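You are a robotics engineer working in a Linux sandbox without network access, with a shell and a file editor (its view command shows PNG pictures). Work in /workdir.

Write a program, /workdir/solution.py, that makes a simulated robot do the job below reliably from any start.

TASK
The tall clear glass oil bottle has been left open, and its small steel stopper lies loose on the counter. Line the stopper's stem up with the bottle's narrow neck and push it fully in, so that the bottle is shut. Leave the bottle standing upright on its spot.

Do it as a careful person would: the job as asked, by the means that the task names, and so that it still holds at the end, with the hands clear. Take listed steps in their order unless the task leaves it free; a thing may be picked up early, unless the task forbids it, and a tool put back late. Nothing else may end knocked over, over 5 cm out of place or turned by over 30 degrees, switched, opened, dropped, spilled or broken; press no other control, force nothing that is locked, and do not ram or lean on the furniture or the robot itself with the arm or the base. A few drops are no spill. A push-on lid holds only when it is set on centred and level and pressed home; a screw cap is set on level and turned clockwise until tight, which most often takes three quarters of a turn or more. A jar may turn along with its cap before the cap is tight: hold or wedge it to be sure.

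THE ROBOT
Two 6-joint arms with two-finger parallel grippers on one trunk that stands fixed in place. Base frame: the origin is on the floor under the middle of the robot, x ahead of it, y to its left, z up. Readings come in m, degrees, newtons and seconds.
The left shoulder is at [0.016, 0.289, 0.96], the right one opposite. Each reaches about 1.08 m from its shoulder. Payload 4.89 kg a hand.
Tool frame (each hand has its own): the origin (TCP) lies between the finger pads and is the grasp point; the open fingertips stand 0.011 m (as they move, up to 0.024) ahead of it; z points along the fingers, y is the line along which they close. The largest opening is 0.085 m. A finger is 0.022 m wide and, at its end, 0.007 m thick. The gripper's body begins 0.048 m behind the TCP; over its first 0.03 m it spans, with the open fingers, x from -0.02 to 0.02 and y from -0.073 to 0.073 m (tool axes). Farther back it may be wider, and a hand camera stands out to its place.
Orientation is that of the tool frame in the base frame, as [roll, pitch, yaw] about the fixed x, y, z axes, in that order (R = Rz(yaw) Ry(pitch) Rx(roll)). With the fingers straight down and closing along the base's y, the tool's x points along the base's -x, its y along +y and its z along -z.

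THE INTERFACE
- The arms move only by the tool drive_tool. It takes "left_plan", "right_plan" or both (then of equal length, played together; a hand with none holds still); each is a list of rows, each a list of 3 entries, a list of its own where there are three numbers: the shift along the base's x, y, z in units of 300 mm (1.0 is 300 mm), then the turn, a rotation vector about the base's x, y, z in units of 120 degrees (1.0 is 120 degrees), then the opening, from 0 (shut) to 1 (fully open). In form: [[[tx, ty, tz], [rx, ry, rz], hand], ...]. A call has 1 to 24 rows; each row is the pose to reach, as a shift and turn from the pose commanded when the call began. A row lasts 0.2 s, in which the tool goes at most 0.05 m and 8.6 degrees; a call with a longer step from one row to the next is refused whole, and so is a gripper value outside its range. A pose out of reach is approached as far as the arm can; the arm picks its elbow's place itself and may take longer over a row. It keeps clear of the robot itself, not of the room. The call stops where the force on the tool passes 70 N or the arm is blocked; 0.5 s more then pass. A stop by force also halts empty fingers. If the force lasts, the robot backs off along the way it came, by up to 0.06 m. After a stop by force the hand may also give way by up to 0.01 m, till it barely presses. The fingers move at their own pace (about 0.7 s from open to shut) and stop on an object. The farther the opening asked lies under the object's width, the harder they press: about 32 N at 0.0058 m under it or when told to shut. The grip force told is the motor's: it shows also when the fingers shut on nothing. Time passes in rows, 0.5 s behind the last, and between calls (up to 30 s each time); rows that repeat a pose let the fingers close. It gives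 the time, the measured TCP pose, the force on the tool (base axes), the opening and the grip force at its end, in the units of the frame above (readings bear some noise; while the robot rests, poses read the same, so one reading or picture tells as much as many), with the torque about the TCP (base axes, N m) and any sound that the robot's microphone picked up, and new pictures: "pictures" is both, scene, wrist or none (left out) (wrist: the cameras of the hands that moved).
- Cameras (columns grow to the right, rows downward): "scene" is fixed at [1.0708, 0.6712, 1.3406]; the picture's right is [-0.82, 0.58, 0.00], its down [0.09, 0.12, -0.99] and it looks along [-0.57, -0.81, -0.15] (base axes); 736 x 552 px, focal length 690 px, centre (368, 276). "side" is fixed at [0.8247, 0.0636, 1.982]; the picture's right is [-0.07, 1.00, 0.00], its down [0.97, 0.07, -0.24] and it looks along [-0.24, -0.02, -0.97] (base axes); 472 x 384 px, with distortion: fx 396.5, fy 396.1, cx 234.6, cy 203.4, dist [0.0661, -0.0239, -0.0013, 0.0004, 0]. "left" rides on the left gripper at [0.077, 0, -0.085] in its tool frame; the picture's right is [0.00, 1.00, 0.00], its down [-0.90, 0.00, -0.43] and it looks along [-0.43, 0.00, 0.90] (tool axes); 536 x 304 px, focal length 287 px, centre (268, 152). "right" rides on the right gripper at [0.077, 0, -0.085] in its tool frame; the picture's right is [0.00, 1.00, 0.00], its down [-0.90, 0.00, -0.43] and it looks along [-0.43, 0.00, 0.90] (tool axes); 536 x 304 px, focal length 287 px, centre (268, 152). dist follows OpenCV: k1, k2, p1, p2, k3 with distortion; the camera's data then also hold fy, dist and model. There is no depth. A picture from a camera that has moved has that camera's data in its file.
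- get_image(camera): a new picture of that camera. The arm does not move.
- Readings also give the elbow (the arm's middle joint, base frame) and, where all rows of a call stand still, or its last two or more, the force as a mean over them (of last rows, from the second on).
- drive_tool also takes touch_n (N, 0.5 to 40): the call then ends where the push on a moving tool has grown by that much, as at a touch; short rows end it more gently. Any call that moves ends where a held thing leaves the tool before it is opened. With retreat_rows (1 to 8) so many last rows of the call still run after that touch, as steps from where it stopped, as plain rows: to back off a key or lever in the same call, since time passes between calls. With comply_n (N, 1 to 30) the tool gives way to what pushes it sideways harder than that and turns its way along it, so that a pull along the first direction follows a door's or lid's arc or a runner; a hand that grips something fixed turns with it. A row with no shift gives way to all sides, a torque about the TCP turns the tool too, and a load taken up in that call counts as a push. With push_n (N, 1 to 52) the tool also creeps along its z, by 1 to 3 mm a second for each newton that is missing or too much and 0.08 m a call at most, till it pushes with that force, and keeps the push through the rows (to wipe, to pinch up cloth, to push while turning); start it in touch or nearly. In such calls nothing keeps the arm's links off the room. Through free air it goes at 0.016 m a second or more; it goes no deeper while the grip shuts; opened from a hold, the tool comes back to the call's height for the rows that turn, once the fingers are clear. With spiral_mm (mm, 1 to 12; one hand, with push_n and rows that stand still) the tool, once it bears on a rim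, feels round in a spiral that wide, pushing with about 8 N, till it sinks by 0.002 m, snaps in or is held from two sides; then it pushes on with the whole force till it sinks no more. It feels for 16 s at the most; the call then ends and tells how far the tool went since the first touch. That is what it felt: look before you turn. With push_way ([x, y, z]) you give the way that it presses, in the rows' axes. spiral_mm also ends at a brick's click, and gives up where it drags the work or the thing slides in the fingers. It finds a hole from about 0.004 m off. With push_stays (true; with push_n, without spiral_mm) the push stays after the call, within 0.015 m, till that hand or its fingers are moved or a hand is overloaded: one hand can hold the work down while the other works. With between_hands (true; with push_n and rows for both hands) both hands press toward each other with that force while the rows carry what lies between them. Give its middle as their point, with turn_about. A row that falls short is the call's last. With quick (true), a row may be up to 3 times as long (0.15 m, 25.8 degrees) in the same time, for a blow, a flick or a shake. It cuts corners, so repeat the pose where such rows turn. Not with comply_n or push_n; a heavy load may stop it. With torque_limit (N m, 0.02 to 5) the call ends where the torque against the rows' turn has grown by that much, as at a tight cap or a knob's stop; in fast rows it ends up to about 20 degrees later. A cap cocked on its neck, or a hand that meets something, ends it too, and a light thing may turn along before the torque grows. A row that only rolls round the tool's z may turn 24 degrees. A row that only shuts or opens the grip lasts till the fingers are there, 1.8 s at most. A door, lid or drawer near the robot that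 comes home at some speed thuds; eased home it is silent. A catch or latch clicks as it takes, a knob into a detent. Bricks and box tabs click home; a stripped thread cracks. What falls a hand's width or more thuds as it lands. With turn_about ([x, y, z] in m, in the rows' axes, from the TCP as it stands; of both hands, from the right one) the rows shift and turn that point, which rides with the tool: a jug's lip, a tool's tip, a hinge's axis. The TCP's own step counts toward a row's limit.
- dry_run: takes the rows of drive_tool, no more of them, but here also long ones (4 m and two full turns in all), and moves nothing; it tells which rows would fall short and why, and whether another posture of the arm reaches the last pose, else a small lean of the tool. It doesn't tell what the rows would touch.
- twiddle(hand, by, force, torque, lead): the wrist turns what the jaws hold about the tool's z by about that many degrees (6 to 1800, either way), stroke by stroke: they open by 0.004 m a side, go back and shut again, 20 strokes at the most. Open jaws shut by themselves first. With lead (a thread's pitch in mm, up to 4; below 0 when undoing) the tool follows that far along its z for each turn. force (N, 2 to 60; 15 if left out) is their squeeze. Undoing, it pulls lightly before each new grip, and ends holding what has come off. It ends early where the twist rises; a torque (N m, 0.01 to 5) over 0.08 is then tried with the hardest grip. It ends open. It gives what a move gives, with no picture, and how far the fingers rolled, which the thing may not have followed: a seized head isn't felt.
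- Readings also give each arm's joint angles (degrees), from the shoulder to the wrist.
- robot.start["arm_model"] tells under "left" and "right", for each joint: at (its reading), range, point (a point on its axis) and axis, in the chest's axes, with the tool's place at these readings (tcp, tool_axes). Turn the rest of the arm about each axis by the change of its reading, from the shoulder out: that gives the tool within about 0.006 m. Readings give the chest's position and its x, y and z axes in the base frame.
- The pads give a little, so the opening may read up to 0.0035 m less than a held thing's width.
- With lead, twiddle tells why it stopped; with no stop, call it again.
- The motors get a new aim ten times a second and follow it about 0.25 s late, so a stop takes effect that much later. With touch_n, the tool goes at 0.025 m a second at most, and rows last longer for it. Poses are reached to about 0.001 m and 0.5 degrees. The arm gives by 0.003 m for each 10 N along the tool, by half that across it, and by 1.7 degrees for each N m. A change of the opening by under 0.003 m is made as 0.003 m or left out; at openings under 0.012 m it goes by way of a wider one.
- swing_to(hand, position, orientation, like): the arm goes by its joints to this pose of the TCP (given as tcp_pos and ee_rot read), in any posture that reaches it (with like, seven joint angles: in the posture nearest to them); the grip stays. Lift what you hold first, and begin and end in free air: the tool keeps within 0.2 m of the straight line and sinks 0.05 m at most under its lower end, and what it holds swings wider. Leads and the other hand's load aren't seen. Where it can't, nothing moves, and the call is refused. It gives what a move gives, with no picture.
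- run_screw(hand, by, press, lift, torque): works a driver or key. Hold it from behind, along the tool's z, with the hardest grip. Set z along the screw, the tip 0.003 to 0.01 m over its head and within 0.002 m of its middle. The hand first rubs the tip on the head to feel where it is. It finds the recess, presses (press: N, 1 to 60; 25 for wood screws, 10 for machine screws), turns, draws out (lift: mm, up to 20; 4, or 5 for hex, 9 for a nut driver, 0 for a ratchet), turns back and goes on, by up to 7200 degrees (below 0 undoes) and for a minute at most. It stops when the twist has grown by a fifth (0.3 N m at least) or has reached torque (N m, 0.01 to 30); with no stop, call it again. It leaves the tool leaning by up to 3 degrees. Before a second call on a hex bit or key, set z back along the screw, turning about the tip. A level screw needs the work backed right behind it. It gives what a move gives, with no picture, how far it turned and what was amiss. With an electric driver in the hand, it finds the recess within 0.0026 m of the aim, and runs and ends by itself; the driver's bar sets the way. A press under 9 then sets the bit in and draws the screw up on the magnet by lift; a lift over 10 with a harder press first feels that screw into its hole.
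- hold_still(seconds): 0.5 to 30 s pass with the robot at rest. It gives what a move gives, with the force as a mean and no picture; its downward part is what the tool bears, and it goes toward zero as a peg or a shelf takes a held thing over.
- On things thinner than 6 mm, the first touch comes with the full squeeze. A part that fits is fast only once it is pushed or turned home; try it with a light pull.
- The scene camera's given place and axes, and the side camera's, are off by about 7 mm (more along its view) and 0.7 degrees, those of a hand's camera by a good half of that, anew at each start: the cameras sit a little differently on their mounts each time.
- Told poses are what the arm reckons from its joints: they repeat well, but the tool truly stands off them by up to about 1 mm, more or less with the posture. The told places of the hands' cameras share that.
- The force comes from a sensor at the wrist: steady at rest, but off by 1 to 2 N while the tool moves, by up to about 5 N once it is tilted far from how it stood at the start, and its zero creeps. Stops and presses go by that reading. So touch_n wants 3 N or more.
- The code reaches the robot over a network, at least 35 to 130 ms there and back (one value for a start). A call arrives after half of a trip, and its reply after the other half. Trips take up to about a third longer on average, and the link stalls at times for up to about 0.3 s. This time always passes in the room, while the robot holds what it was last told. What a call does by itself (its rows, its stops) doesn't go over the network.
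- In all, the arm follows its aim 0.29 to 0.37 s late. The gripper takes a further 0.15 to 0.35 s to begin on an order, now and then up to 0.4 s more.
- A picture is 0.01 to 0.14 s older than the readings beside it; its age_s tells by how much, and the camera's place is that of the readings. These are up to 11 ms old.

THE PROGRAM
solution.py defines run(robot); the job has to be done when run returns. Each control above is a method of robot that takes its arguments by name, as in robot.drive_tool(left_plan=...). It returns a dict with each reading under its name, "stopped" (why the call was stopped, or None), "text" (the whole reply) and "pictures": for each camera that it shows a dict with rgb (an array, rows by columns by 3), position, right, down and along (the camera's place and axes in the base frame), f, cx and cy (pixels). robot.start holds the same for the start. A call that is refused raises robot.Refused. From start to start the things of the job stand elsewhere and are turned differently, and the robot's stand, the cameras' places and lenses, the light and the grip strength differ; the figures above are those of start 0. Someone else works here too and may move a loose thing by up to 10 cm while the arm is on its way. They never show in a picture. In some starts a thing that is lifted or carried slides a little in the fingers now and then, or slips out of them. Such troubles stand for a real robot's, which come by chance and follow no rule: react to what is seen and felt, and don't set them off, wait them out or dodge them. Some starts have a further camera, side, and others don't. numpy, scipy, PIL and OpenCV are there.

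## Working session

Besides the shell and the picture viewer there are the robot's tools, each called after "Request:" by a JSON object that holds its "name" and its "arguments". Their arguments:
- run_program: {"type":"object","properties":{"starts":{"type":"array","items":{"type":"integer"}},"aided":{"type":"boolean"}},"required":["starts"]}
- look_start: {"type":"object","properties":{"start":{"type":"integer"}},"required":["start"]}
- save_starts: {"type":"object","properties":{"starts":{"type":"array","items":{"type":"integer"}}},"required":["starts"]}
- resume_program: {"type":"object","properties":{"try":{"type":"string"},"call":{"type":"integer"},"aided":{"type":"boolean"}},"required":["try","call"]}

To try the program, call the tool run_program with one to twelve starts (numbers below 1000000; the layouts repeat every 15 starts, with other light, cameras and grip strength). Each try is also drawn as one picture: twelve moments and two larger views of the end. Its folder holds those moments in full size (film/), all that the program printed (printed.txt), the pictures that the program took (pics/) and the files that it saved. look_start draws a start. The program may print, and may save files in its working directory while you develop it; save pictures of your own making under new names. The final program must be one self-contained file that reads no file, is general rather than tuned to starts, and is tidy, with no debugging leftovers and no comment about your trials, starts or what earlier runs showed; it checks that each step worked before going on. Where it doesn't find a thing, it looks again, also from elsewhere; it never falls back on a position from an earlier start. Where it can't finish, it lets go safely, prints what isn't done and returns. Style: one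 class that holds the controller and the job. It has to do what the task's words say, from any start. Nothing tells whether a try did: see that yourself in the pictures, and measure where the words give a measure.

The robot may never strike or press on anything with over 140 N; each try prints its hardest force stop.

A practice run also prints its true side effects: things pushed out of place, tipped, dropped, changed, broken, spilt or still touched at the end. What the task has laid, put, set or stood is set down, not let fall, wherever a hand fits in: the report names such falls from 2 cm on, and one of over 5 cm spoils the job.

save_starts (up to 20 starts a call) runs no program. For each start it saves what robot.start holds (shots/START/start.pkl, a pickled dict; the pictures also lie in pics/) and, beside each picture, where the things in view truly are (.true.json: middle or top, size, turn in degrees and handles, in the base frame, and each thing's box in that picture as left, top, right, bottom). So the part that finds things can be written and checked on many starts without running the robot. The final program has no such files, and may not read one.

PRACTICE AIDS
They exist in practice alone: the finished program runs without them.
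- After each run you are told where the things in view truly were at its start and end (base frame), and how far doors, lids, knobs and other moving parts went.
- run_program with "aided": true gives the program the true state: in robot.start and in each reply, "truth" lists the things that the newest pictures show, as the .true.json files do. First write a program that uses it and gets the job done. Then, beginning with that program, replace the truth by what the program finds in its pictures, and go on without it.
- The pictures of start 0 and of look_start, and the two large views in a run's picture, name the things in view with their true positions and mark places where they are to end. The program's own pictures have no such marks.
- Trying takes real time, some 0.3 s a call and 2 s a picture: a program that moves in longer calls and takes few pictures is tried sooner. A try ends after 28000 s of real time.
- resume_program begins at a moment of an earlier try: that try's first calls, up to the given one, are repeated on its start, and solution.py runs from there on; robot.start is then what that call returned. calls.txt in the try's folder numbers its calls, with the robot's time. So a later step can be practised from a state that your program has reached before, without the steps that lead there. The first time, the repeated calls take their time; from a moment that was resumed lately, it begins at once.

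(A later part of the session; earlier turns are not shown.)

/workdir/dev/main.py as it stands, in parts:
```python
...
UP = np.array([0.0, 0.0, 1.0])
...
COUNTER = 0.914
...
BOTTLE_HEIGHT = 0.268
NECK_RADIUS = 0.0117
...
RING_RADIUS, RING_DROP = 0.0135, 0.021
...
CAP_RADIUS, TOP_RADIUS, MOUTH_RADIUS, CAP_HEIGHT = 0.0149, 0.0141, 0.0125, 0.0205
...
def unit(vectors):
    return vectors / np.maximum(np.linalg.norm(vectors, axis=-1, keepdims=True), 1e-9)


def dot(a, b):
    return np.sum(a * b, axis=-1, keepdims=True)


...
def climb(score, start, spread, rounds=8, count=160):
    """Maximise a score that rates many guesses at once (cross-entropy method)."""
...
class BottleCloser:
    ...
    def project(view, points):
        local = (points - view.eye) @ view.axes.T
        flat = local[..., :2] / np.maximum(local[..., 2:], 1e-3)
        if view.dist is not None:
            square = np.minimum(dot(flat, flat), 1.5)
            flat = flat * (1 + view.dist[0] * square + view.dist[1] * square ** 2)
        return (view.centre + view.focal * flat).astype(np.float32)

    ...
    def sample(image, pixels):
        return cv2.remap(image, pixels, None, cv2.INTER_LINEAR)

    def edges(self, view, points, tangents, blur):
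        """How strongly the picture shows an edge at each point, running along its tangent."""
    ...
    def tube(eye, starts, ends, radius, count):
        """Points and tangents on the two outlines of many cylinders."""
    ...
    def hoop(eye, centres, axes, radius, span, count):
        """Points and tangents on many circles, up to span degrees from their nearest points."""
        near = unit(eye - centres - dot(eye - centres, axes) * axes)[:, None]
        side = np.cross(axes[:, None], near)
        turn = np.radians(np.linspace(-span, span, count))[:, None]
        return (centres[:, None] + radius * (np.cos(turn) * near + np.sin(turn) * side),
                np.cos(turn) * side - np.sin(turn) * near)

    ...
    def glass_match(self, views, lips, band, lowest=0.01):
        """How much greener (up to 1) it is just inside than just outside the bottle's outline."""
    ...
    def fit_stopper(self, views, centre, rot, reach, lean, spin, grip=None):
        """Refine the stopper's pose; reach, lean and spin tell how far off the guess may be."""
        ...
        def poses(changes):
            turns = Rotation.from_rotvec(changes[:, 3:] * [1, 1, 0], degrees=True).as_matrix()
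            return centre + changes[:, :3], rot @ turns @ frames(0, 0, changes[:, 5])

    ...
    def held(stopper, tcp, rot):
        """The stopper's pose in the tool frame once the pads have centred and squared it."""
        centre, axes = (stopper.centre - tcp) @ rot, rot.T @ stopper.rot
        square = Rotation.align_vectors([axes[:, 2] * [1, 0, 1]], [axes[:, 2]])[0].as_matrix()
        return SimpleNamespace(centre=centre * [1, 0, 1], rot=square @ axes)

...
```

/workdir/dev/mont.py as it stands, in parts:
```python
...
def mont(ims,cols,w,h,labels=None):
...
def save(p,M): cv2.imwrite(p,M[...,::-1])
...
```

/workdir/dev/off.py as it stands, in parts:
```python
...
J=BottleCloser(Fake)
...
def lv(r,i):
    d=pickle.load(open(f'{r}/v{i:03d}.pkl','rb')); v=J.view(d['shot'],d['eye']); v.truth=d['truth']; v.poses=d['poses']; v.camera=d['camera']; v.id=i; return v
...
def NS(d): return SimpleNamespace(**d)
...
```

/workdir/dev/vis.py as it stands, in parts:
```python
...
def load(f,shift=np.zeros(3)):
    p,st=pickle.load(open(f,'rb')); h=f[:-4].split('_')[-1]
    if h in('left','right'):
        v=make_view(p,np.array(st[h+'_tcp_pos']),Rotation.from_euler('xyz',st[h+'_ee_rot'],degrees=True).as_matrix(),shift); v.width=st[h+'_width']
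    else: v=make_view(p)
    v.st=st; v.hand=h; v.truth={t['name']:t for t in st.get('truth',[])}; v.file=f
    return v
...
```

View /workdir/dev/z.png

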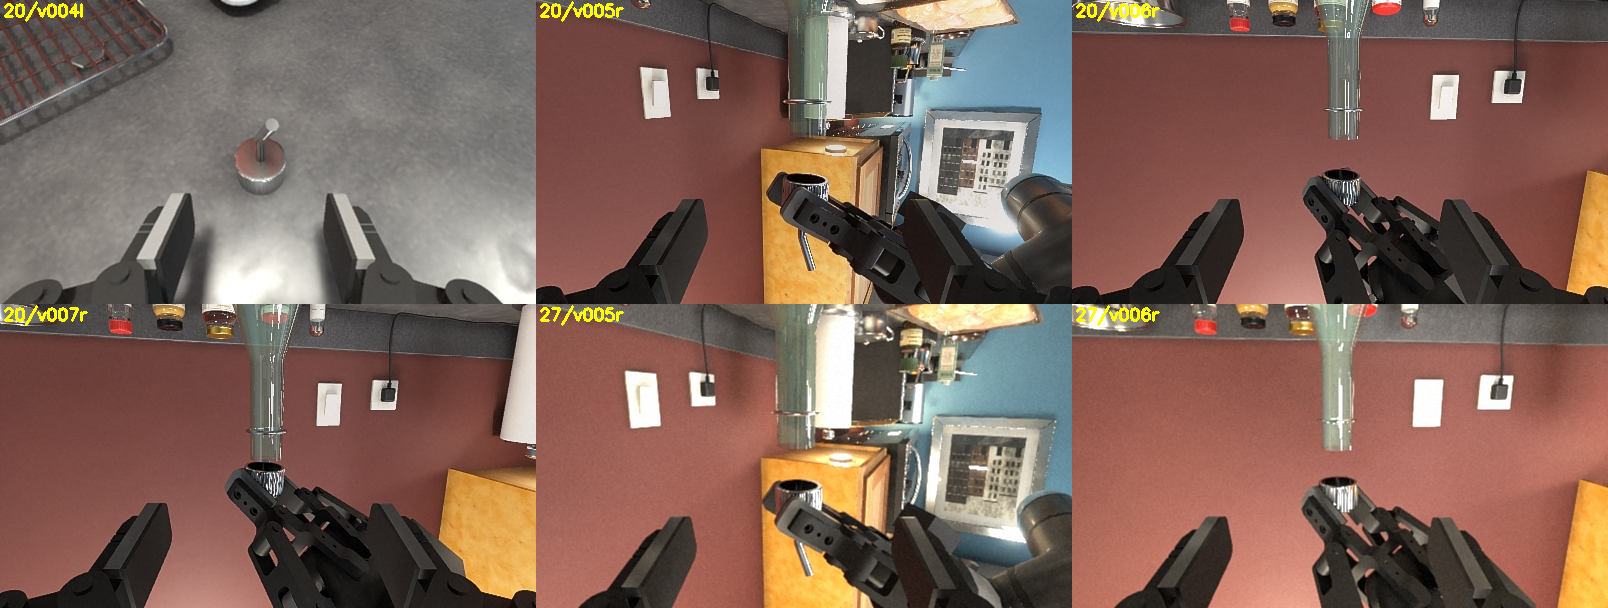

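```bash
cd /workdir
cat > dev/z.py <<'E'
from off import *
ims=[];L=[]
for s in (16,17,20,21,23,27):
    r=f'runs/015_start{s}'; ids,hand,held,lip,pokes=pickle.load(open(r+'/exp.pkl','rb'))
    for i in (ids[0],ids[2],ids[3],ids[4]):
        v=lv(r,i); c=np.array(v.truth[[k for k in v.truth if 'bottle' in k and 'stopper' not in k][0]]['centre']); c[2]=1.182
        u=J.project(v,c).astype(int)
        im=v.rgb[max(u[1]-60,0):u[1]+50,u[0]-40:u[0]+40][::-1,::-1]
        ims.append(cv2.resize(im,None,fx=3,fy=3,interpolation=cv2.INTER_CUBIC)); L.append(f'{s}/{i}')
save('dev/z.png',mont(ims,8,240,330,L))
E
python3 dev/z.py
```

```text
(no output)
```

View /workdir/dev/z.png

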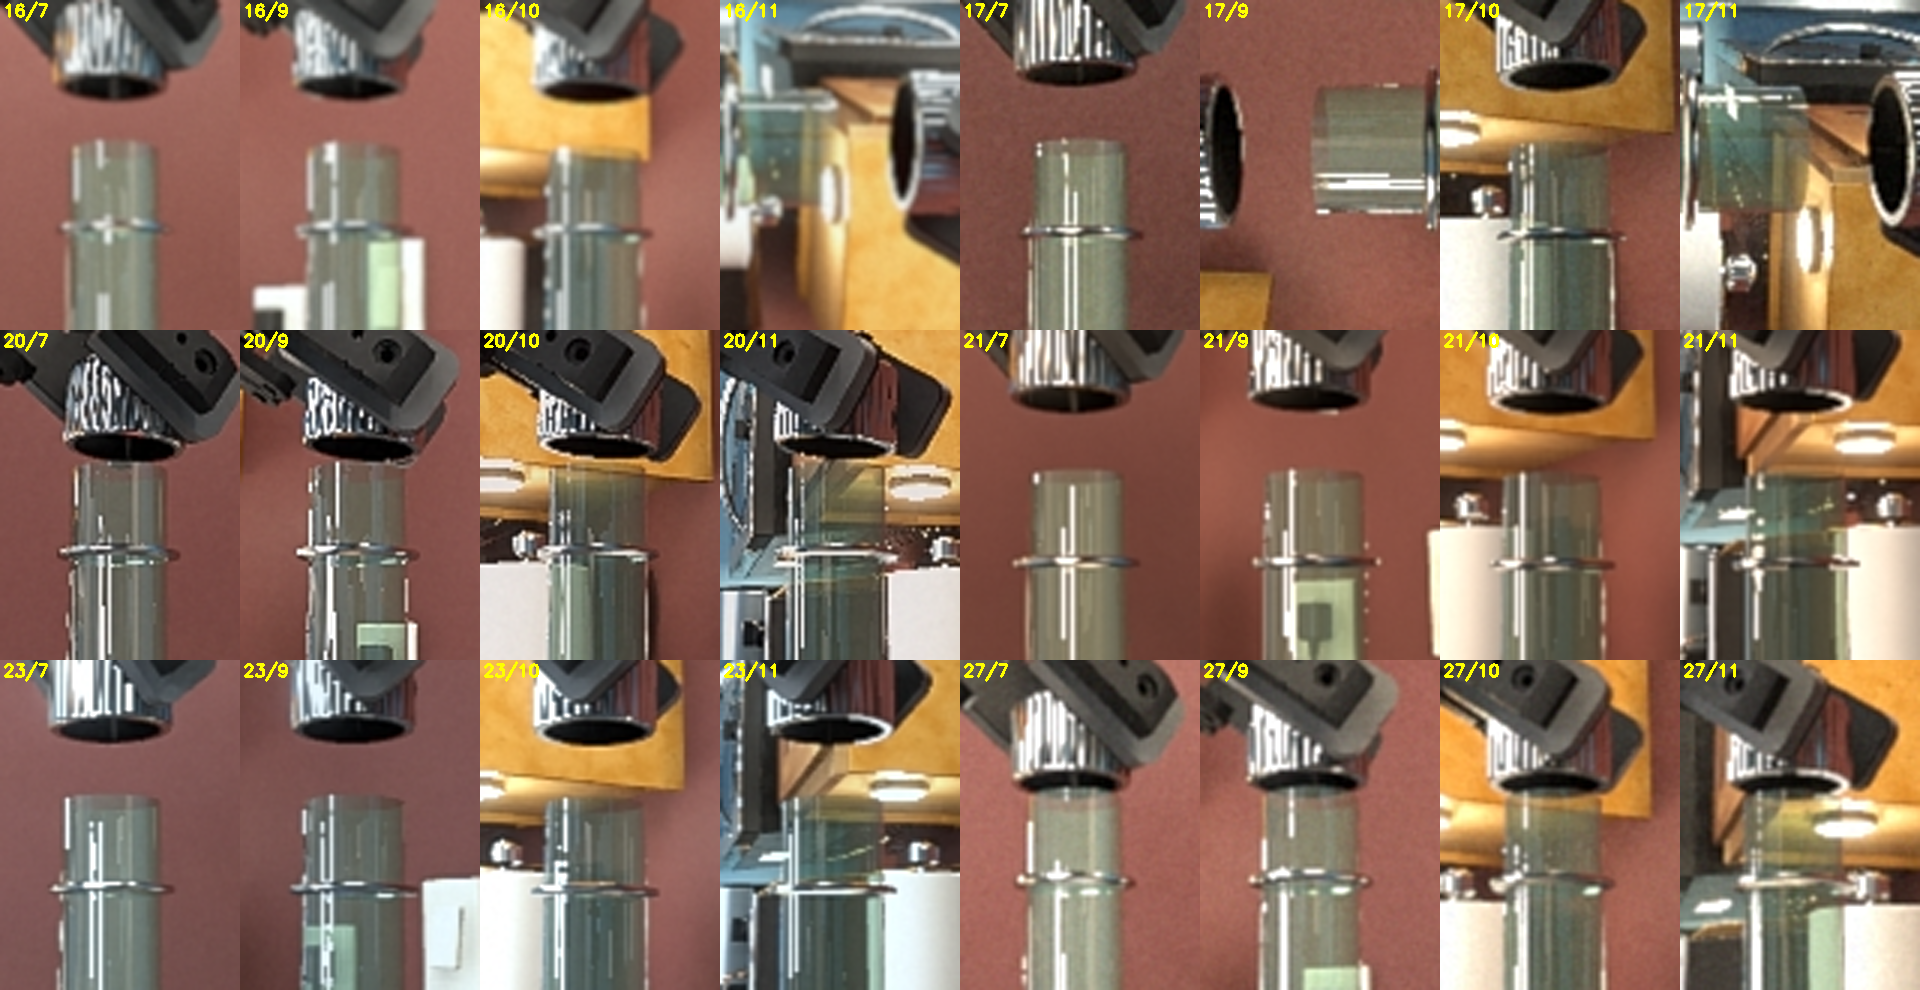

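```bash
cd /workdir; cat > dev/z.py <<'E'
from off import *
ims=[];L=[]
def bot(v): 
    c=np.array(v.truth[[k for k in v.truth if 'bottle' in k and 'stopper' not in k][0]]['centre']); c[2]=1.182; return c
xs=np.arange(-.022,.0221,.0002); zs=np.arange(.008,-.075,-.0003)
for s in (16,17,20,21,23,27):
    r=f'runs/015_start{s}'; ids,hand,held,lip,pokes=pickle.load(open(r+'/exp.pkl','rb'))
    for i in (ids[0],ids[2],ids[3],ids[4]):
        v=lv(r,i); c=bot(v); side=unit(np.cross(UP,v.eye-c))
        P=c+xs[None,:,None]*side+zs[:,None,None]*UP
        tone=v.tone; g=tone[...,1]-(tone[...,0]+tone[...,2])/2
        g=J.sample(g,J.project(v,P))
        ims.append(np.repeat(np.clip(128+g*500,0,255).astype(np.uint8)[...,None],3,2)); L.append(f'{s}/{i}')
save('dev/z.png',mont(ims,8,224,280,L))
E
python3 dev/z.py
```

```text
(no output)
```

View /workdir/dev/z.png

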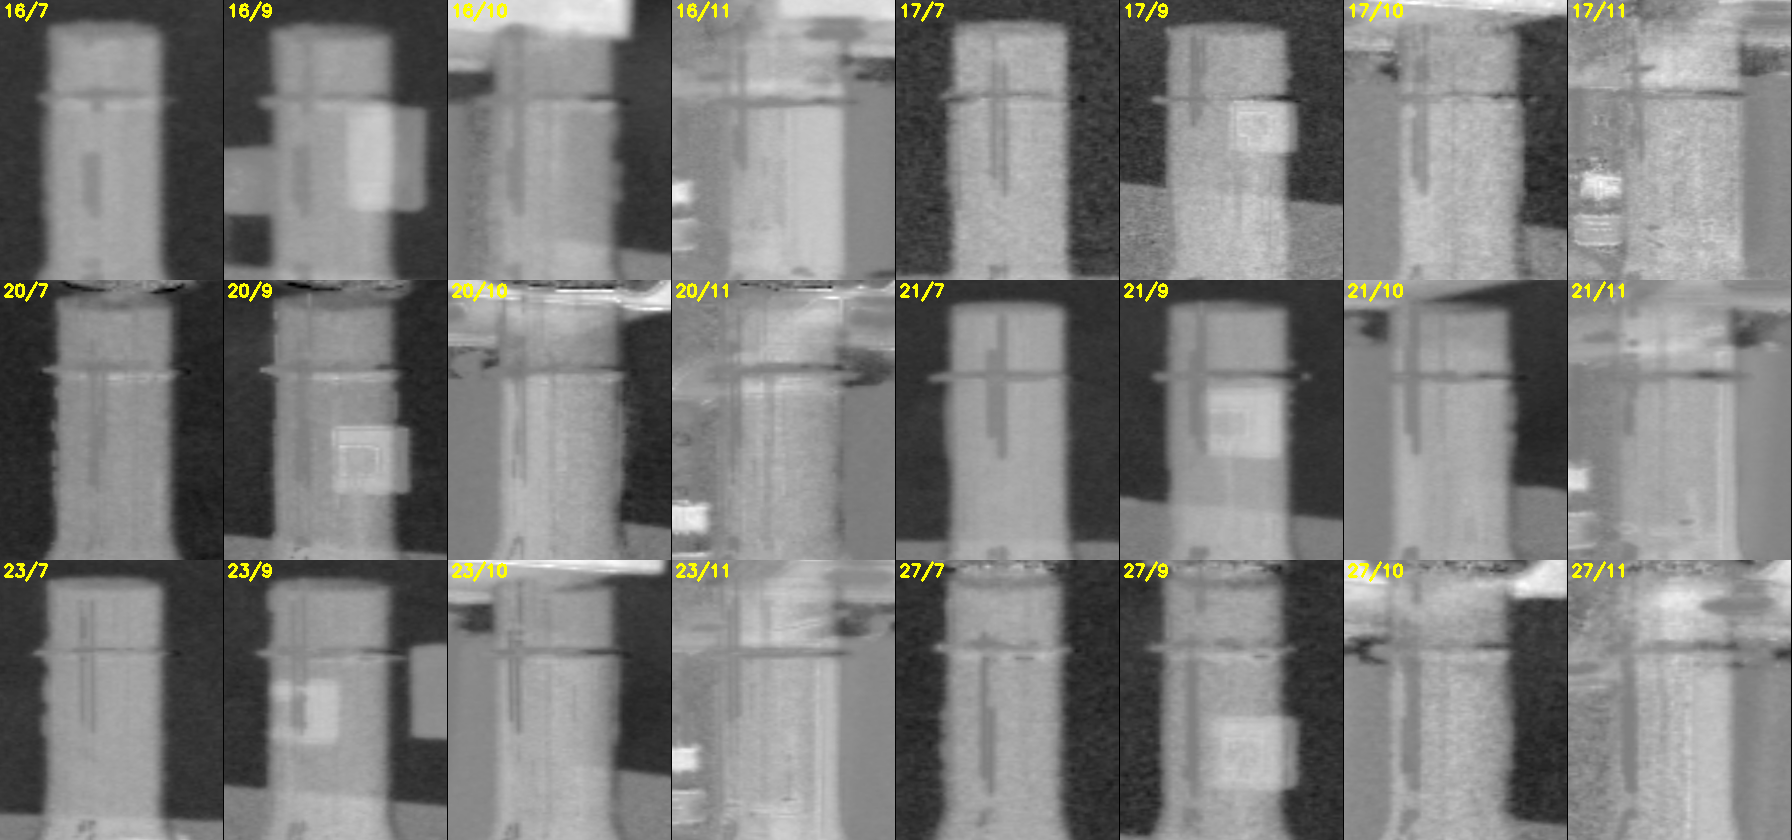

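```bash
cd /workdir; cat > dev/z.py <<'E'
from off import *
def bot(v): 
    c=np.array(v.truth[[k for k in v.truth if 'bottle' in k and 'stopper' not in k][0]]['centre']); c[2]=1.182; return c
def neck_lat(v,c,R=.0115,clip=.2,zs=np.r_[-.003:-.017:-.001,-.026:-.055:-.001]):
    side=unit(np.cross(UP,v.eye-c)); xs=np.arange(-.004,.004,.00005)
    def G(x): return J.sample(v.green,J.project(v,c+x[:,None,None]*side+zs[None,:,None]*UP))
    d=.0007
    l=np.clip(G(xs-R+d)-G(xs-R-d),-clip,clip).mean(1); r=np.clip(G(xs+R-d)-G(xs+R+d),-clip,clip).mean(1)
    return side,xs[(l+r).argmax()],xs[l.argmax()],xs[r.argmax()],l.max(),r.max()
for s in range(16,28):
    r=f'runs/015_start{s}'; ids,hand,held,lip,pokes=pickle.load(open(r+'/exp.pkl','rb'))
    V=[lv(r,i) for i in ids[:7]]; c=bot(V[0])
    o=[neck_lat(v,c,clip=1) for v in V]
    A=np.array([x[0][:2] for x in o]); b=np.array([x[1] for x in o])
    sol=np.linalg.lstsq(A,b,rcond=None)[0]
    print(s,'sol',sol*1e3,'old',(lip-c)*1e3,'res',(b-A@sol)*1e3,'R',np.array([(x[3]-x[2])/2*1e3+11.5 for x in o]))
E
python3 dev/z.py
```

```text
16 sol [0.32 1.57] old [-0.91  1.25 -2.47] res [ 0.04  0.15  0.3  -0.77  0.14  0.37 -0.25] R [11.3  11.38 11.72 11.82  9.55  9.33 11.2 ]
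17 sol [0.5  0.09] old [ 0.31  0.62 -0.59] res [ 0.36 -0.52 -1.18  0.6   0.13  0.25  0.58] R [11.6  11.47 11.75 12.02  9.75 10.8  11.35]
18 sol [1.31 0.18] old [ 1.32  0.38 -1.75] res [-0.05 -0.12 -0.42 -0.03  0.39 -0.13  0.47] R [11.38 11.25 11.77 12.15 13.67 10.68 11.3 ]
19 sol [0.28 1.48] old [-0.07  0.58 -0.58] res [ 0.29 -0.28  0.58  0.4  -0.29 -0.3  -0.45] R [11.77 11.5  11.9  11.2   9.38 10.93 11.55]
20 sol [-0.68 -0.64] old [ -0.2   -0.56 -10.72] res [-0.19  0.41 -0.36  0.99 -0.84  0.15 -0.29] R [11.28 11.35 11.72 11.9   9.18 10.58 11.35]
21 sol [-0.88 -0.14] old [-0.84  0.67  0.4 ] res [-0.12  0.34 -0.34 -0.02  0.09  0.03  0.04] R [11.38 11.45 11.62 11.6   9.7   8.9  11.45]
22 sol [0.82 0.52] old [0.32 0.91 0.62] res [ 0.3  -0.07 -0.41 -0.32  0.57 -0.07  0.15] R [11.23 11.3  11.8  12.27 10.23 10.95 11.28]
23 sol [-0.52  1.35] old [-0.49  1.82  1.05] res [-0.02  0.04 -0.08  0.29 -0.25  0.05 -0.07] R [11.4  11.4  11.75 11.75  9.53  8.55 11.33]
24 sol [-1.25  0.04] old [-1.26  0.57  0.69] res [-0.05 -0.04  0.16 -0.26  0.09  0.04  0.06] R [11.43 11.4  11.6  12.12 11.3  11.13 11.33]
25 sol [-0.92 -1.01] old [-0.84 -0.39  0.17] res [ 0.1   0.27 -0.08 -0.45  0.46 -0.11 -0.14] R [11.57 11.43 11.53 11.9   9.73 11.05 11.25]
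26 sol [1.1  0.45] old [-1.01 -0.47  1.39] res [ 0.62  0.37 -1.14 -1.48  2.71 -1.08  0.52] R [11.47 11.43 11.55 12.07  9.25 10.95 11.3 ]
27 sol [0.32 1.01] old [ -0.5    2.14 -12.1 ] res [ 0.16  0.21 -1.43 -0.67 -1.81  3.72 -0.34] R [11.62 11.38 11.85 11.95  9.18  8.18 11.3 ]
```

```bash
cd /workdir; cat > dev/z.py <<'E'
from off import *
def bot(v): 
    c=np.array(v.truth[[k for k in v.truth if 'bottle' in k and 'stopper' not in k][0]]['centre']); c[2]=1.182; return c
def neck_lat(v,c,R=.0115,zs=np.r_[-.003:-.017:-.001,-.026:-.045:-.001]):
    side=unit(np.cross(UP,v.eye-c)); xs=np.arange(-.004,.004,.00005)
    def G(x): return J.sample(v.green,J.project(v,c+x[:,None,None]*side+zs[None,:,None]*UP))
    d=.0007
    l=(G(xs-R+d)-G(xs-R-d)).mean(1); r=(G(xs+R-d)-G(xs+R+d)).mean(1)
    return side,xs[(l+r).argmax()]
def mouth_lat(v,c,m,ax,R=.0125):
    side=unit(np.cross(UP,v.eye-c)); lum=cv2.GaussianBlur(v.tone.mean(2),(0,0),.6)
    def f(X):
        C=m+X[:,:1]*side+X[:,1:2]*UP; A=unit(ax+X[:,2:3]*side+X[:,3:4]*np.cross(side,UP))
        P,T=J.hoop(v.eye,C,A,R,174,30); u=J.project(v,P); w=unit(J.project(v,P+1e-3*T)-u); n=w[...,::-1]*np.float32([1,-1])
        n=n*np.sign(dot(n,u-J.project(v,C)[:,None])); n=n.astype(np.float32)
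        return np.minimum(J.sample(lum,u+n)-J.sample(lum,u-n),1).mean(1)
    x,sc=climb(f,[0,0,0,0],[.001,.002,.02,.02],12,200)
    return (m-c)@side+x[0],sc,x
for s in range(16,28):
    r=f'runs/015_start{s}'; ids,hand,held,lip,pokes=pickle.load(open(r+'/exp.pkl','rb')); held=NS(held)
    V=[lv(r,i) for i in ids[:7]]; c=bot(V[0]); tcp,rot=V[0].poses[hand]
    m=tcp+rot@(held.centre-held.rot[:,2]*CAP_HEIGHT/2); ax=rot@held.rot[:,2]
    o=[neck_lat(v,c) for v in V]; M=[mouth_lat(v,c,m,ax) for v in V]
    A=np.array([x[0][:2] for x in o]); b=np.array([x[1] for x in o])-np.array([x[0] for x in M])
    k=[0,1,2,6]
    sol=np.linalg.lstsq(A[k],b[k],rcond=None)[0]; sol7=np.linalg.lstsq(A,b,rcond=None)[0]
    print(s,'need',(sol-(lip-m)[:2])*1e3,(sol7-(lip-m)[:2])*1e3,'poke',len(pokes),pokes[-1][:2]*1e3,'res',(b-A@sol7)*1e3,np.array([x[1] for x in M]).min().round(2))
E
python3 dev/z.py
```

```text
16 need [2.92 1.23] [2.09 1.  ] poke 8 [2.39 0.86] res [-0.02  0.39  0.36 -0.72  0.19  0.16 -0.4 ] 0.56
17 need [-0.97 -1.54] [-0.27 -1.34] poke 1 [ 0.32 -1.34] res [ 0.13 -0.22 -0.31  0.16 -0.08  0.22  0.14] 0.76
18 need [-0.75 -0.57] [-1.2 -0.7] poke 1 [ 0.05 -0.94] res [-0.11 -0.11  0.3  -0.77  0.3   0.22  0.18] 0.66
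19 need [1.58 0.06] [ 0.54 -0.36] poke 1 [ 0.1  -0.73] res [-0.28 -0.14  0.53  0.2  -0.64  0.18 -0.03] 0.69
20 need [-0.89  0.96] [4.04 3.04] poke 14 [1.6  0.09] res [ 0.68  0.13 -2.17 -1.54  1.05  1.69  0.53] 0.55
21 need [-0.84 -1.66] [-0.19 -1.41] poke 1 [-0.01 -0.4 ] res [ 0.5  -0.07 -0.16 -0.39  0.4   0.16 -0.3 ] 0.61
22 need [ 0.6  -1.06] [ 0.4  -1.09] poke 1 [ 0.22 -0.31] res [-0.15 -0.28  0.24 -0.41  0.43 -0.19  0.43] 0.63
23 need [-0.21 -1.03] [-0.03 -0.99] poke 1 [-0.14 -0.6 ] res [-0.19  0.22 -0.19  0.16 -0.27  0.23 -0.01] 0.84
24 need [-0.13 -0.55] [ 0.11 -0.41] poke 1 [-0.11 -0.46] res [-0.11 -0.37 -0.01 -0.57  0.62 -0.11  0.65] 0.62
25 need [-0.04 -1.16] [-0.24 -1.22] poke 1 [-0.29  0.22] res [ 0.3   0.05  0.08 -0.34  0.08  0.18 -0.36] 0.59
26 need [-1.   -0.39] [1.6  0.85] poke 1 [0.59 0.53] res [ 0.35  0.88 -1.17 -1.09  2.32 -1.11  0.24] 0.73
27 need [-0.81 -1.87] [ 1.89 -1.07] poke 14 [ 1.15 -0.33] res [ 0.46  0.02 -1.38 -1.34 -1.48  4.   -0.38] 0.44
```

```bash
cd /workdir; cat > dev/z.py <<'E'
from off import *
def bot(v): 
    c=np.array(v.truth[[k for k in v.truth if 'bottle' in k and 'stopper' not in k][0]]['centre']); c[2]=1.182; return c
def fit_neck(views,guess,R=.0115):
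    self=J
    drops=np.r_[0.003:0.018:0.002,0.026:0.05:0.003]
    def match(lips,band):
        up=np.broadcast_to(UP,lips.shape); score=0
        for view in views:
            side=unit(np.cross(UP,lips-view.eye))[:,None]
            axis=lips[:,None]-drops[:,None]*UP
            rim=self.hoop(view.eye,lips,up,R,60,8)[0]
            steps=[]
            for points,outward in ((axis+R*side,side),(axis-R*side,-side),(rim,UP)):
                inside,outside=(self.sample(view.green,self.project(view,points+d*outward)) for d in (-band,band))
                steps.append(np.clip(inside-outside,-.3,.3).mean(axis=1))
            score+=sum(steps)/3/len(views)
        return score-0.005*((lips[:,2]-COUNTER-BOTTLE_HEIGHT)/.003)**2
    lip,_=climb(lambda l:match(l,.003),guess,[.006,.006,.002],count=400)
    return climb(lambda l:match(l,.0007),lip,[.001]*3)
def fit_mouth(views,m,ax,R=.0125):
    lums=[cv2.GaussianBlur(v.tone.mean(2),(0,0),.6) for v in views]
    def f(C):
        sc=0
        for v,lum in zip(views,lums):
            P,T=J.hoop(v.eye,C,np.broadcast_to(ax,C.shape),R,174,30); u=J.project(v,P); w=unit(J.project(v,P+1e-3*T)-u); n=w[...,::-1]*np.float32([1,-1])
            n=n*np.sign(dot(n,u-J.project(v,C)[:,None])); n=n.astype(np.float32)
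            sc+=np.minimum(J.sample(lum,u+n)-J.sample(lum,u-n),1).mean(1)/len(views)
        return sc
    return climb(f,m,[.001]*3)
if __name__=='__main__':
  for s in range(16,28):
    r=f'runs/015_start{s}'; ids,hand,held,lip,pokes=pickle.load(open(r+'/exp.pkl','rb')); held=NS(held)
    V=[lv(r,i) for i in ids[:7]]; c=bot(V[0]); tcp,rot=V[0].poses[hand]
    m=tcp+rot@(held.centre-held.rot[:,2]*CAP_HEIGHT/2); ax=rot@held.rot[:,2]
    out=[]
    for k in ([0,3],[0,2],[0,2,3],[0,1,2,3,4,5,6]):
        W=[V[i] for i in k]; l,sc=fit_neck(W,c+[.003,-.003,0]); mm,s2=fit_mouth(W,m,ax)
        st=J.fit_stopper(W,tcp+rot@held.centre,rot@held.rot,.003,5,30,(tcp,rot)); m2=st.centre-st.rot[:,2]*CAP_HEIGHT/2
        out.append(f'{((l-mm)-(lip-m))[:2]*1e3} {((l-m2)-(lip-m))[:2]*1e3} z{(l[2]-1.182)*1e3:.1f} {sc:.2f}')
    print(s,len(pokes),pokes[-1][:2]*1e3,'|',' | '.join(out))
E
python3 dev/z.py
```

```text
16 8 [2.39 0.86] | [1.55 0.6 ] [0.57 0.84] z-0.5 0.04 | [2.56 0.64] [0.82 0.7 ] z-0.7 0.06 | [1.92 0.47] [1.23 0.56] z-0.8 0.05 | [2.67 1.26] [2.2  1.05] z-0.8 0.05
17 1 [ 0.32 -1.34] | [-0.5  -1.99] [ 0.11 -1.26] z-0.1 0.06 | [-0.96 -1.78] [-0.91 -0.99] z-0.7 0.09 | [-1.37 -2.04] [-1.08 -1.48] z-0.5 0.06 | [-0.57 -1.84] [-0.5  -1.31] z-0.1 0.06
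18 1 [ 0.05 -0.94] | [-2.03 -0.78] [-0.9  -0.45] z-1.3 0.06 | [-0.08 -0.44] [-0.94 -0.42] z-1.5 0.08 | [-1.52 -0.71] [-0.93 -0.5 ] z-1.5 0.06 | [-0.91 -0.58] [-0.62  0.09] z-1.5 0.05
19 1 [ 0.1  -0.73] | [ 0.82 -0.27] [0.56 0.1 ] z-0.1 0.06 | [ 1.24 -0.31] [-0.24  0.06] z-0.2 0.07 | [ 0.78 -0.39] [0.45 0.31] z-0.3 0.06 | [ 0.69 -0.3 ] [0.7  1.18] z-0.3 0.05
20 14 [1.6  0.09] | [1.72 1.63] [0.78 1.18] z2.5 0.06 | [-0.94  1.02] [-2.41  0.13] z1.3 0.07 | [0.49 1.68] [-0.15  1.09] z1.9 0.05 | [0.68 1.82] [0.84 1.64] z1.8 0.05
21 1 [-0.01 -0.4 ] | [-0.96 -1.9 ] [-0.17 -0.85] z-0.4 0.07 | [-1.57 -1.83] [-2.01 -0.96] z-0.2 0.09 | [-0.98 -1.68] [-0.33 -0.62] z-0.3 0.07 | [ 0.04 -1.08] [-0.14 -0.7 ] z-0.1 0.06
22 1 [ 0.22 -0.31] | [-0.21 -0.95] [0.77 0.69] z0.0 0.05 | [ 0.59 -0.92] [-0.27  0.47] z0.3 0.07 | [ 0.19 -0.96] [0.66 0.39] z0.1 0.06 | [ 0.58 -1.33] [ 0.15 -0.83] z0.3 0.05
23 1 [-0.14 -0.6 ] | [ 0.23 -0.76] [ 0.28 -0.3 ] z0.7 0.06 | [-0.2  -0.95] [-1.54 -0.86] z0.8 0.08 | [-0.19 -0.93] [-0.11 -0.38] z0.7 0.07 | [ 0.18 -0.83] [-0.03 -0.79] z0.8 0.06
24 1 [-0.11 -0.46] | [-0.45 -0.44] [-0.25  0.4 ] z0.8 0.08 | [ 0.05 -0.39] [-0.74 -0.44] z0.7 0.08 | [-0.13 -0.42] [-0.02  0.24] z0.7 0.08 | [ 0.21 -0.22] [-0.3  -0.43] z0.6 0.06
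25 1 [-0.29  0.22] | [-0.68 -1.9 ] [-0.05 -0.43] z0.4 0.06 | [ 0.1  -1.49] [-2.56 -1.06] z0.5 0.08 | [-0.71 -1.93] [-0.45 -0.67] z0.3 0.07 | [-0.16 -1.22] [ 0.04 -0.55] z0.4 0.06
26 1 [0.59 0.53] | [-0.09 -0.09] [-0.36  0.24] z0.1 0.05 | [-1.21 -0.42] [-2.9  -0.53] z0.8 0.08 | [-0.43 -0.07] [-0.94  0.07] z0.7 0.06 | [-0.32 -0.03] [-0.58 -0.2 ] z1.0 0.06
27 14 [ 1.15 -0.33] | [-0.32 -2.06] [ 0.41 -1.22] z2.1 0.05 | [-1.42 -2.28] [-2.8  -1.66] z2.4 0.06 | [-0.66 -2.17] [-0.36 -1.39] z2.2 0.05 | [ 0.24 -1.4 ] [-0.59 -1.86] z2.4 0.04
```

```bash
cd /workdir; cp dev/z.py dev/t_neck.py; cat > dev/z.py <<'E'
from off import *
import main
from t_neck import bot
def fit_neck(views,guess,RR,wg,NR=NECK_RADIUS):
    self=J
    def match(lips, band, blur):
        up, score = np.broadcast_to(UP, lips.shape), 0
        for view in views:
            rims = [self.hoop(view.eye, lips, up, NR, 75, 8),
                    self.hoop(view.eye, lips - (RING_DROP - 0.001) * UP, up, RR, 75, 8),
                    self.hoop(view.eye, lips - (RING_DROP + 0.001) * UP, up, RR, 75, 8),
                    self.tube(view.eye, lips - 0.05 * UP, lips, NR, 10)]
            score += self.edges(view, *map(np.hstack, zip(*rims)), blur).mean(axis=1) / len(views)
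            inside, outside = (self.sample(view.green, self.project(view, rims[0][0] + d * UP)) for d in (-3 * band, 3 * band))
            score += 0.3 * np.clip((inside - outside) / 0.08, -1, 1).mean(axis=1) / len(views)
            if wg:
                side=unit(np.cross(UP,lips-view.eye))[:,None]; axis=lips[:,None]-np.r_[0.003:0.018:0.002,0.026:0.05:0.003][:,None]*UP
                for o in (side,-side):
                    inside,outside=(self.sample(view.green,self.project(view,axis+(.0115+d*.7)*o)) for d in (-band,band))
                    score+=wg*np.clip(inside-outside,-.3,.3).mean(1)/len(views)
        return score + self.glass_match(views, lips, band, lowest=0.21)-0.03*((lips[:,2]-COUNTER-BOTTLE_HEIGHT)/.002)**2
    lip, _ = climb(lambda lips: match(lips, 0.003, 2.0), guess, [0.006, 0.006, 0.002], count=400)
    return climb(lambda lips: match(lips, 0.001, 0.8), lip, [0.001] * 3)
if __name__=='__main__':
  for s in range(16,28):
    r=f'runs/015_start{s}'; ids,hand,held,lip,pokes=pickle.load(open(r+'/exp.pkl','rb')); held=NS(held)
    V=[lv(r,i) for i in ids[:7]]; c=bot(V[0]); tcp,rot=V[0].poses[hand]
    m=tcp+rot@(held.centre-held.rot[:,2]*CAP_HEIGHT/2); ax=rot@held.rot[:,2]
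    out=[]
    for k in ([0,3],[0,2,3]):
        W=[V[i] for i in k]
        st=J.fit_stopper(W,tcp+rot@held.centre,rot@held.rot,.003,5,30,(tcp,rot)); m2=st.centre-st.rot[:,2]*CAP_HEIGHT/2
        for RR,wg in ((.0135,0),(.0145,0),(.0145,3)):
            l,sc=fit_neck(W,c+[.003,-.003,0],RR,wg)
            out.append(f'{((l-m2)-(lip-m))[:2]*1e3} {(l[2]-1.182)*1e3:.1f} {sc:.1f}')
    print(s,len(pokes),pokes[-1][:2]*1e3,'|',' | '.join(out))
E
python3 dev/z.py
```

```text
16 8 [2.39 0.86] | [0.1 1.3] -0.6 1.5 | [0.2  1.34] -0.8 1.5 | [0.15 1.19] -0.8 1.8 | [0.71 0.99] -0.7 1.5 | [-0.06 -0.26] -1.0 1.5 | [0.37 0.09] -1.0 1.9
17 1 [ 0.32 -1.34] | [-0.13 -0.8 ] -0.8 1.8 | [-0.06 -0.56] 0.0 1.8 | [-0.12 -0.74] -0.0 2.2 | [-0.12 -1.36] -0.6 1.8 | [-0.09 -1.23] -0.5 1.8 | [-0.24 -1.31] -0.5 2.2
18 1 [ 0.05 -0.94] | [ 0.13 -0.01] -1.5 1.8 | [-0.13 -0.48] -1.6 1.8 | [-0.24 -0.5 ] -1.6 2.2 | [-0.03 -0.03] -1.6 1.8 | [0.16 0.11] -1.7 1.8 | [-0.14 -0.38] -1.7 2.3
19 1 [ 0.1  -0.73] | [1.25 1.07] -0.6 1.8 | [0.15 0.71] -0.5 1.8 | [0.83 0.44] -0.6 2.2 | [1.28 1.31] -0.3 1.9 | [0.89 1.04] -0.4 1.9 | [0.66 0.59] -0.5 2.3
20 14 [1.6  0.09] | [0.21 0.87] 2.1 2.0 | [0.11 0.75] 1.9 1.9 | [0.11 0.81] 1.9 2.3 | [0.04 0.72] 2.0 1.9 | [-0.19  0.49] 1.8 1.9 | [-0.02  0.82] 1.9 2.3
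21 1 [-0.01 -0.4 ] | [-0.34 -0.43] -0.0 1.9 | [-0.51 -0.47] -0.1 1.9 | [-0.44 -0.61] -0.1 2.3 | [-0.18 -0.09] 0.2 2.0 | [-0.59 -0.16] -0.1 1.9 | [-0.67 -0.33] -0.0 2.4
22 1 [ 0.22 -0.31] | [2.05 1.8 ] -0.1 1.7 | [1.86 1.57] -0.0 1.7 | [1.64 1.3 ] -0.1 2.1 | [1.7  1.32] 0.4 1.7 | [1.68 1.22] 0.4 1.8 | [1.52 1.09] 0.3 2.2
23 1 [-0.14 -0.6 ] | [0.25 0.12] 1.2 1.7 | [0.24 0.21] 1.1 1.6 | [ 0.1  -0.05] 1.1 2.1 | [0.33 0.27] 1.4 1.8 | [0.25 0.13] 1.2 1.8 | [ 0.16 -0.04] 1.2 2.3
24 1 [-0.11 -0.46] | [-0.13  0.67] 0.9 2.3 | [-0.01  0.63] 0.9 2.3 | [-0.09  0.59] 0.9 2.8 | [-0.2   0.43] 1.0 2.2 | [-0.23  0.41] 0.9 2.2 | [-0.26  0.34] 0.9 2.6
25 1 [-0.29  0.22] | [0.61 0.35] 0.9 1.8 | [0.83 0.36] 0.6 1.9 | [0.74 0.21] 0.6 2.3 | [-0.03 -0.07] 0.6 2.0 | [0.3  0.12] 0.5 2.0 | [ 0.22 -0.04] 0.5 2.4
26 1 [0.59 0.53] | [-0.37  0.44] 1.5 1.9 | [-0.31  0.49] 1.4 1.9 | [-0.38  0.35] 1.3 2.3 | [-0.57  0.42] 1.6 2.0 | [-0.55  0.42] 1.4 2.0 | [-0.62  0.36] 1.3 2.4
27 14 [ 1.15 -0.33] | [ 0.52 -0.48] 2.0 1.9 | [ 0.37 -0.48] 1.8 1.9 | [ 0.37 -0.65] 1.8 2.3 | [-0.21 -0.72] 1.9 1.9 | [-0.19 -0.7 ] 1.7 1.9 | [-0.23 -0.88] 1.7 2.3
```

```bash
cd /workdir; for s in 16 17 18 19 21 22 23 24 25 26; do echo "== $s"; grep -B1 -A1 "'touch_n': 20" runs/015_start$s/log.txt | sed -e 's/stopped in row.*asked;[^[]*//' | cut -c1-200; done; grep -n "snap" runs/015_start27/log.txt | cut -c1-100,300-; grep -A3 "'touch_n': 20" runs/015_start17/log.txt | cut -c1-900
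```

```text
== 16
pic 14 right [ 0.8001 -0.017   1.0888] [0.8172 0.2224 0.5317] [([0.95, 0.02, 1.048], -42.0, 0), ([0.951, 0.019, 1.205], -100.0, 2)]
 drive left 11 {'touch_n': 20} 93.8 [0.9461, 0.0226, 1.1895] [-179.5, -54.2, -45.9] F [0.3, 1.7, 19.2] w 0.0291  snap
 drive left 1  94.7 [0.9463, 0.0228, 1.1895] [-179.8, -54.0, -45.6] F [0.1, 1.3, 16.7] w 0.0291  
== 17
pic 14 right [0.6893 0.1149 1.1108] [0.8978 0.2342 0.3731] [([0.877, 0.16, 1.048], 86.0, 0), ([0.876, 0.161, 1.207], -95.0, 2)]
 drive left 11 {'touch_n': 20} 81.5 [0.871, 0.1659, 1.1885] [-179.7, -53.6, -45.3] F [-1.0, 1.2, 3.5] w 0.0293 
 drive left 1  82.5 [0.8724, 0.165, 1.1886] [-179.9, -53.7, -45.2] F [-1.3, 1.5, 3.5] w 0.0293  
== 18
pic 14 right [0.7307 0.0829 1.1135] [0.896  0.2422 0.3722] [([0.915, 0.135, 1.048], 110.0, 0), ([0.916, 0.134, 1.207], -94.0, 2)]
 drive left 12 {'touch_n': 20} 67.3 [0.9094, 0.1392, 1.1884] [-179.3, -54.3, -45.7] F [0.8, -1.1, 17.9] w 0.0293  snap
 drive left 1  68.2 [0.9094, 0.139, 1.1884] [-179.3, -54.2, -45.7] F [0.6, -1.2, 14.4] w 0.0293  
== 19
pic 14 right [0.7335 0.1343 1.1071] [0.897  0.238  0.3723] [([0.923, 0.187, 1.048], -172.0, 0), ([0.921, 0.187, 1.207], -95.0, 2)]
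 drive left 11 {'touch_n': 20} 62.0 [0.9161, 0.1918, 1.1891] [-179.2, -54.3, -46.1] F [0.9, -1.7, 18.4] w 0.0293  snap
 drive left 1  63.0 [0.9168, 0.1921, 1.1891] [-179.4, -54.2, -45.9] F [1.3, -2.2, 15.0] w 0.0293  
== 21
pic 14 right [0.7334 0.0268 1.1177] [0.8939 0.2489 0.3729] [([0.927, 0.078, 1.048], -116.0, 0), ([0.928, 0.078, 1.207], -94.0, 2)]
 drive left 11 {'touch_n': 20} 65.9 [0.9231, 0.0818, 1.1887] [-179.3, -54.5, -45.3] F [2.8, -2.1, 15.2] w 0.0292  snap
 drive left 1  66.8 [0.9233, 0.0814, 1.1887] [-179.3, -54.3, -45.3] F [3.2, -1.4, 12.3] w 0.0292  
== 22
pic 14 right [0.7037 0.133  1.1104] [0.8951 0.2422 0.3741] [([0.892, 0.182, 1.048], -16.0, 0), ([0.89, 0.183, 1.207], -95.0, 3)]
 drive left 11 {'touch_n': 20} 71.4 [0.8882, 0.1857, 1.1881] [-179.6, -55.0, -45.4] F [-0.4, -0.8, 3.5] w 0.0292 
 drive left 1  72.3 [0.8882, 0.1856, 1.1881] [-179.8, -55.0, -45.2] F [-0.2, -0.9, 3.7] w 0.0292  
== 23
pic 14 right [0.6805 0.0126 1.1132] [0.895  0.2411 0.3752] [([0.868, 0.06, 1.048], 160.0, 0), ([0.868, 0.061, 1.207], -115.0, 1)]
 drive left 12 {'touch_n': 20} 60.3 [0.8634, 0.0642, 1.1916] [179.7, 40.8, 134.9] F [-0.1, -0.3, 2.1] w 0.0291 
 drive left 1  61.2 [0.8636, 0.0643, 1.1916] [179.8, 40.7, 135.0] F [0.6, -0.4, 4.1] w 0.0291  
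== 24
pic 14 right [0.7638 0.0017 1.1207] [0.8944 0.2418 0.3763] [([0.952, 0.051, 1.048], -59.0, 0), ([0.952, 0.05, 1.207], -95.0, 1)]
 drive left 11 {'touch_n': 20} 73.8 [0.9468, 0.0543, 1.1888] [-179.5, -54.4, -45.8] F [0.0, -1.6, 23.2] w 0.0293  snap
 drive left 1  74.7 [0.9474, 0.054, 1.1887] [-179.6, -54.2, -45.6] F [-0.4, -1.1, 18.0] w 0.0293  
== 25
pic 14 right [ 0.7362 -0.0505  1.113 ] [0.8939 0.2401 0.3785] [([0.933, 0.002, 1.048], 110.0, 0), ([0.93, 0.005, 1.207], -95.0, 6)]
 drive left 11 {'touch_n': 20} 70.2 [0.9282, 0.0051, 1.189] [-179.2, -57.2, -45.7] F [-0.5, 0.6, 16.8] w 0.0293  snap
 drive left 1  71.1 [0.9292, 0.0052, 1.1889] [-179.4, -57.1, -45.5] F [-0.9, 0.3, 13.0] w 0.0293  
== 26
pic 14 right [ 0.7845 -0.039   1.1104] [0.8959 0.2462 0.3698] [([0.979, 0.01, 1.048], -87.0, 0), ([0.98, 0.01, 1.207], -85.0, 0)]
 drive left 11 {'touch_n': 20} 62.5 [0.9746, 0.0123, 1.1894] [-179.9, -55.3, -35.5] F [1.3, -1.6, 18.7] w 0.029  snap
 drive left 1  63.5 [0.9751, 0.0121, 1.1894] [-180.0, -55.2, -35.4] F [1.2, -1.9, 14.3] w 0.029  
 drive left 11 {'touch_n': 20} 81.5 [0.871, 0.1659, 1.1885] [-179.7, -53.6, -45.3] F [-1.0, 1.2, 3.5] w 0.0293 stopped in row 11 (left hand): the force on the tool changed by as much as was asked; the commanded pose now lies on the row's line, as far along as the tool got snap
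 drive left 1  82.5 [0.8724, 0.165, 1.1886] [-179.9, -53.7, -45.2] F [-1.3, 1.5, 3.5] w 0.0293  
 drive left 1  84.2 [0.8725, 0.1651, 1.1885] [179.7, -54.2, -44.8] F [-1.1, 1.1, 0.6] w 0.0559  
 drive left 4  85.8 [0.8324, 0.2055, 1.2284] [179.7, -54.2, -44.8] F [-0.5, 1.0, 0.9] w 0.0559  
```

```bash
cd /workdir; grep -hE "odd_spots|search_stopper|find_bottle" runs/015_start{21,22,16,17}/log.txt | cut -c1-260
```

```text
find_bottle ((v0 v1)) -> ([0.9259 0.0814 1.182 ] 0.8757) [0.4s]
odd_spots ((v0 v1) (None None)) -> ([ 1.296 -0.436  0.929] [ 0.896 -0.12   0.929] [1.024 0.34  0.929] [ 1.024 -0.208  0.929]) [0.0s]
search_stopper ((v2 v3) [ 0.896 -0.12   0.929]) -> {centre=[ 0.9001 -0.1218  0.9231] rot=z[-0.001  0.023  1.   ] score=0.7294} [4.8s]
find_bottle ((v0 v1)) -> ([0.8935 0.1821 1.182 ] 0.8305) [0.4s]
odd_spots ((v0 v1) (None None)) -> ([1.296 0.364 0.929] [ 0.848 -0.072  0.929] [1.184 0.436 0.929] [ 1.296 -0.04   0.929]) [0.0s]
search_stopper ((v2 v3) [ 0.848 -0.072  0.929]) -> {centre=[ 0.8529 -0.0703  0.9197] rot=z[-0.004 -0.019  1.   ] score=0.8116} [5.1s]
find_bottle ((v0 v1)) -> ([0.9498 0.0187 1.182 ] 0.8637) [0.5s]
odd_spots ((v0 v1) (None None)) -> ([ 0.9   -0.076  0.929] [1.228 0.436 0.929] [ 1.296 -0.4    0.929] [ 1.04  -0.304  0.929]) [0.1s]
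search_stopper ((v2 v3) [ 0.9   -0.076  0.929]) -> {centre=[ 0.9016 -0.0711  0.9231] rot=z[-0.039  0.026  0.999] score=0.6925} [4.8s]
find_bottle ((v0 v1)) -> ([0.8781 0.1582 1.182 ] 0.8847) [0.4s]
odd_spots ((v0 v1) (None None)) -> ([ 0.852 -0.072  0.929] [1.296 0.36  0.929] [ 0.688 -0.128  0.929] [ 1.18  -0.312  0.929]) [0.0s]
search_stopper ((v2 v3) [ 0.852 -0.072  0.929]) -> {centre=[ 0.8477 -0.0697  0.925 ] rot=z[-0.007  0.025  1.   ] score=0.7404} [5.1s]
```

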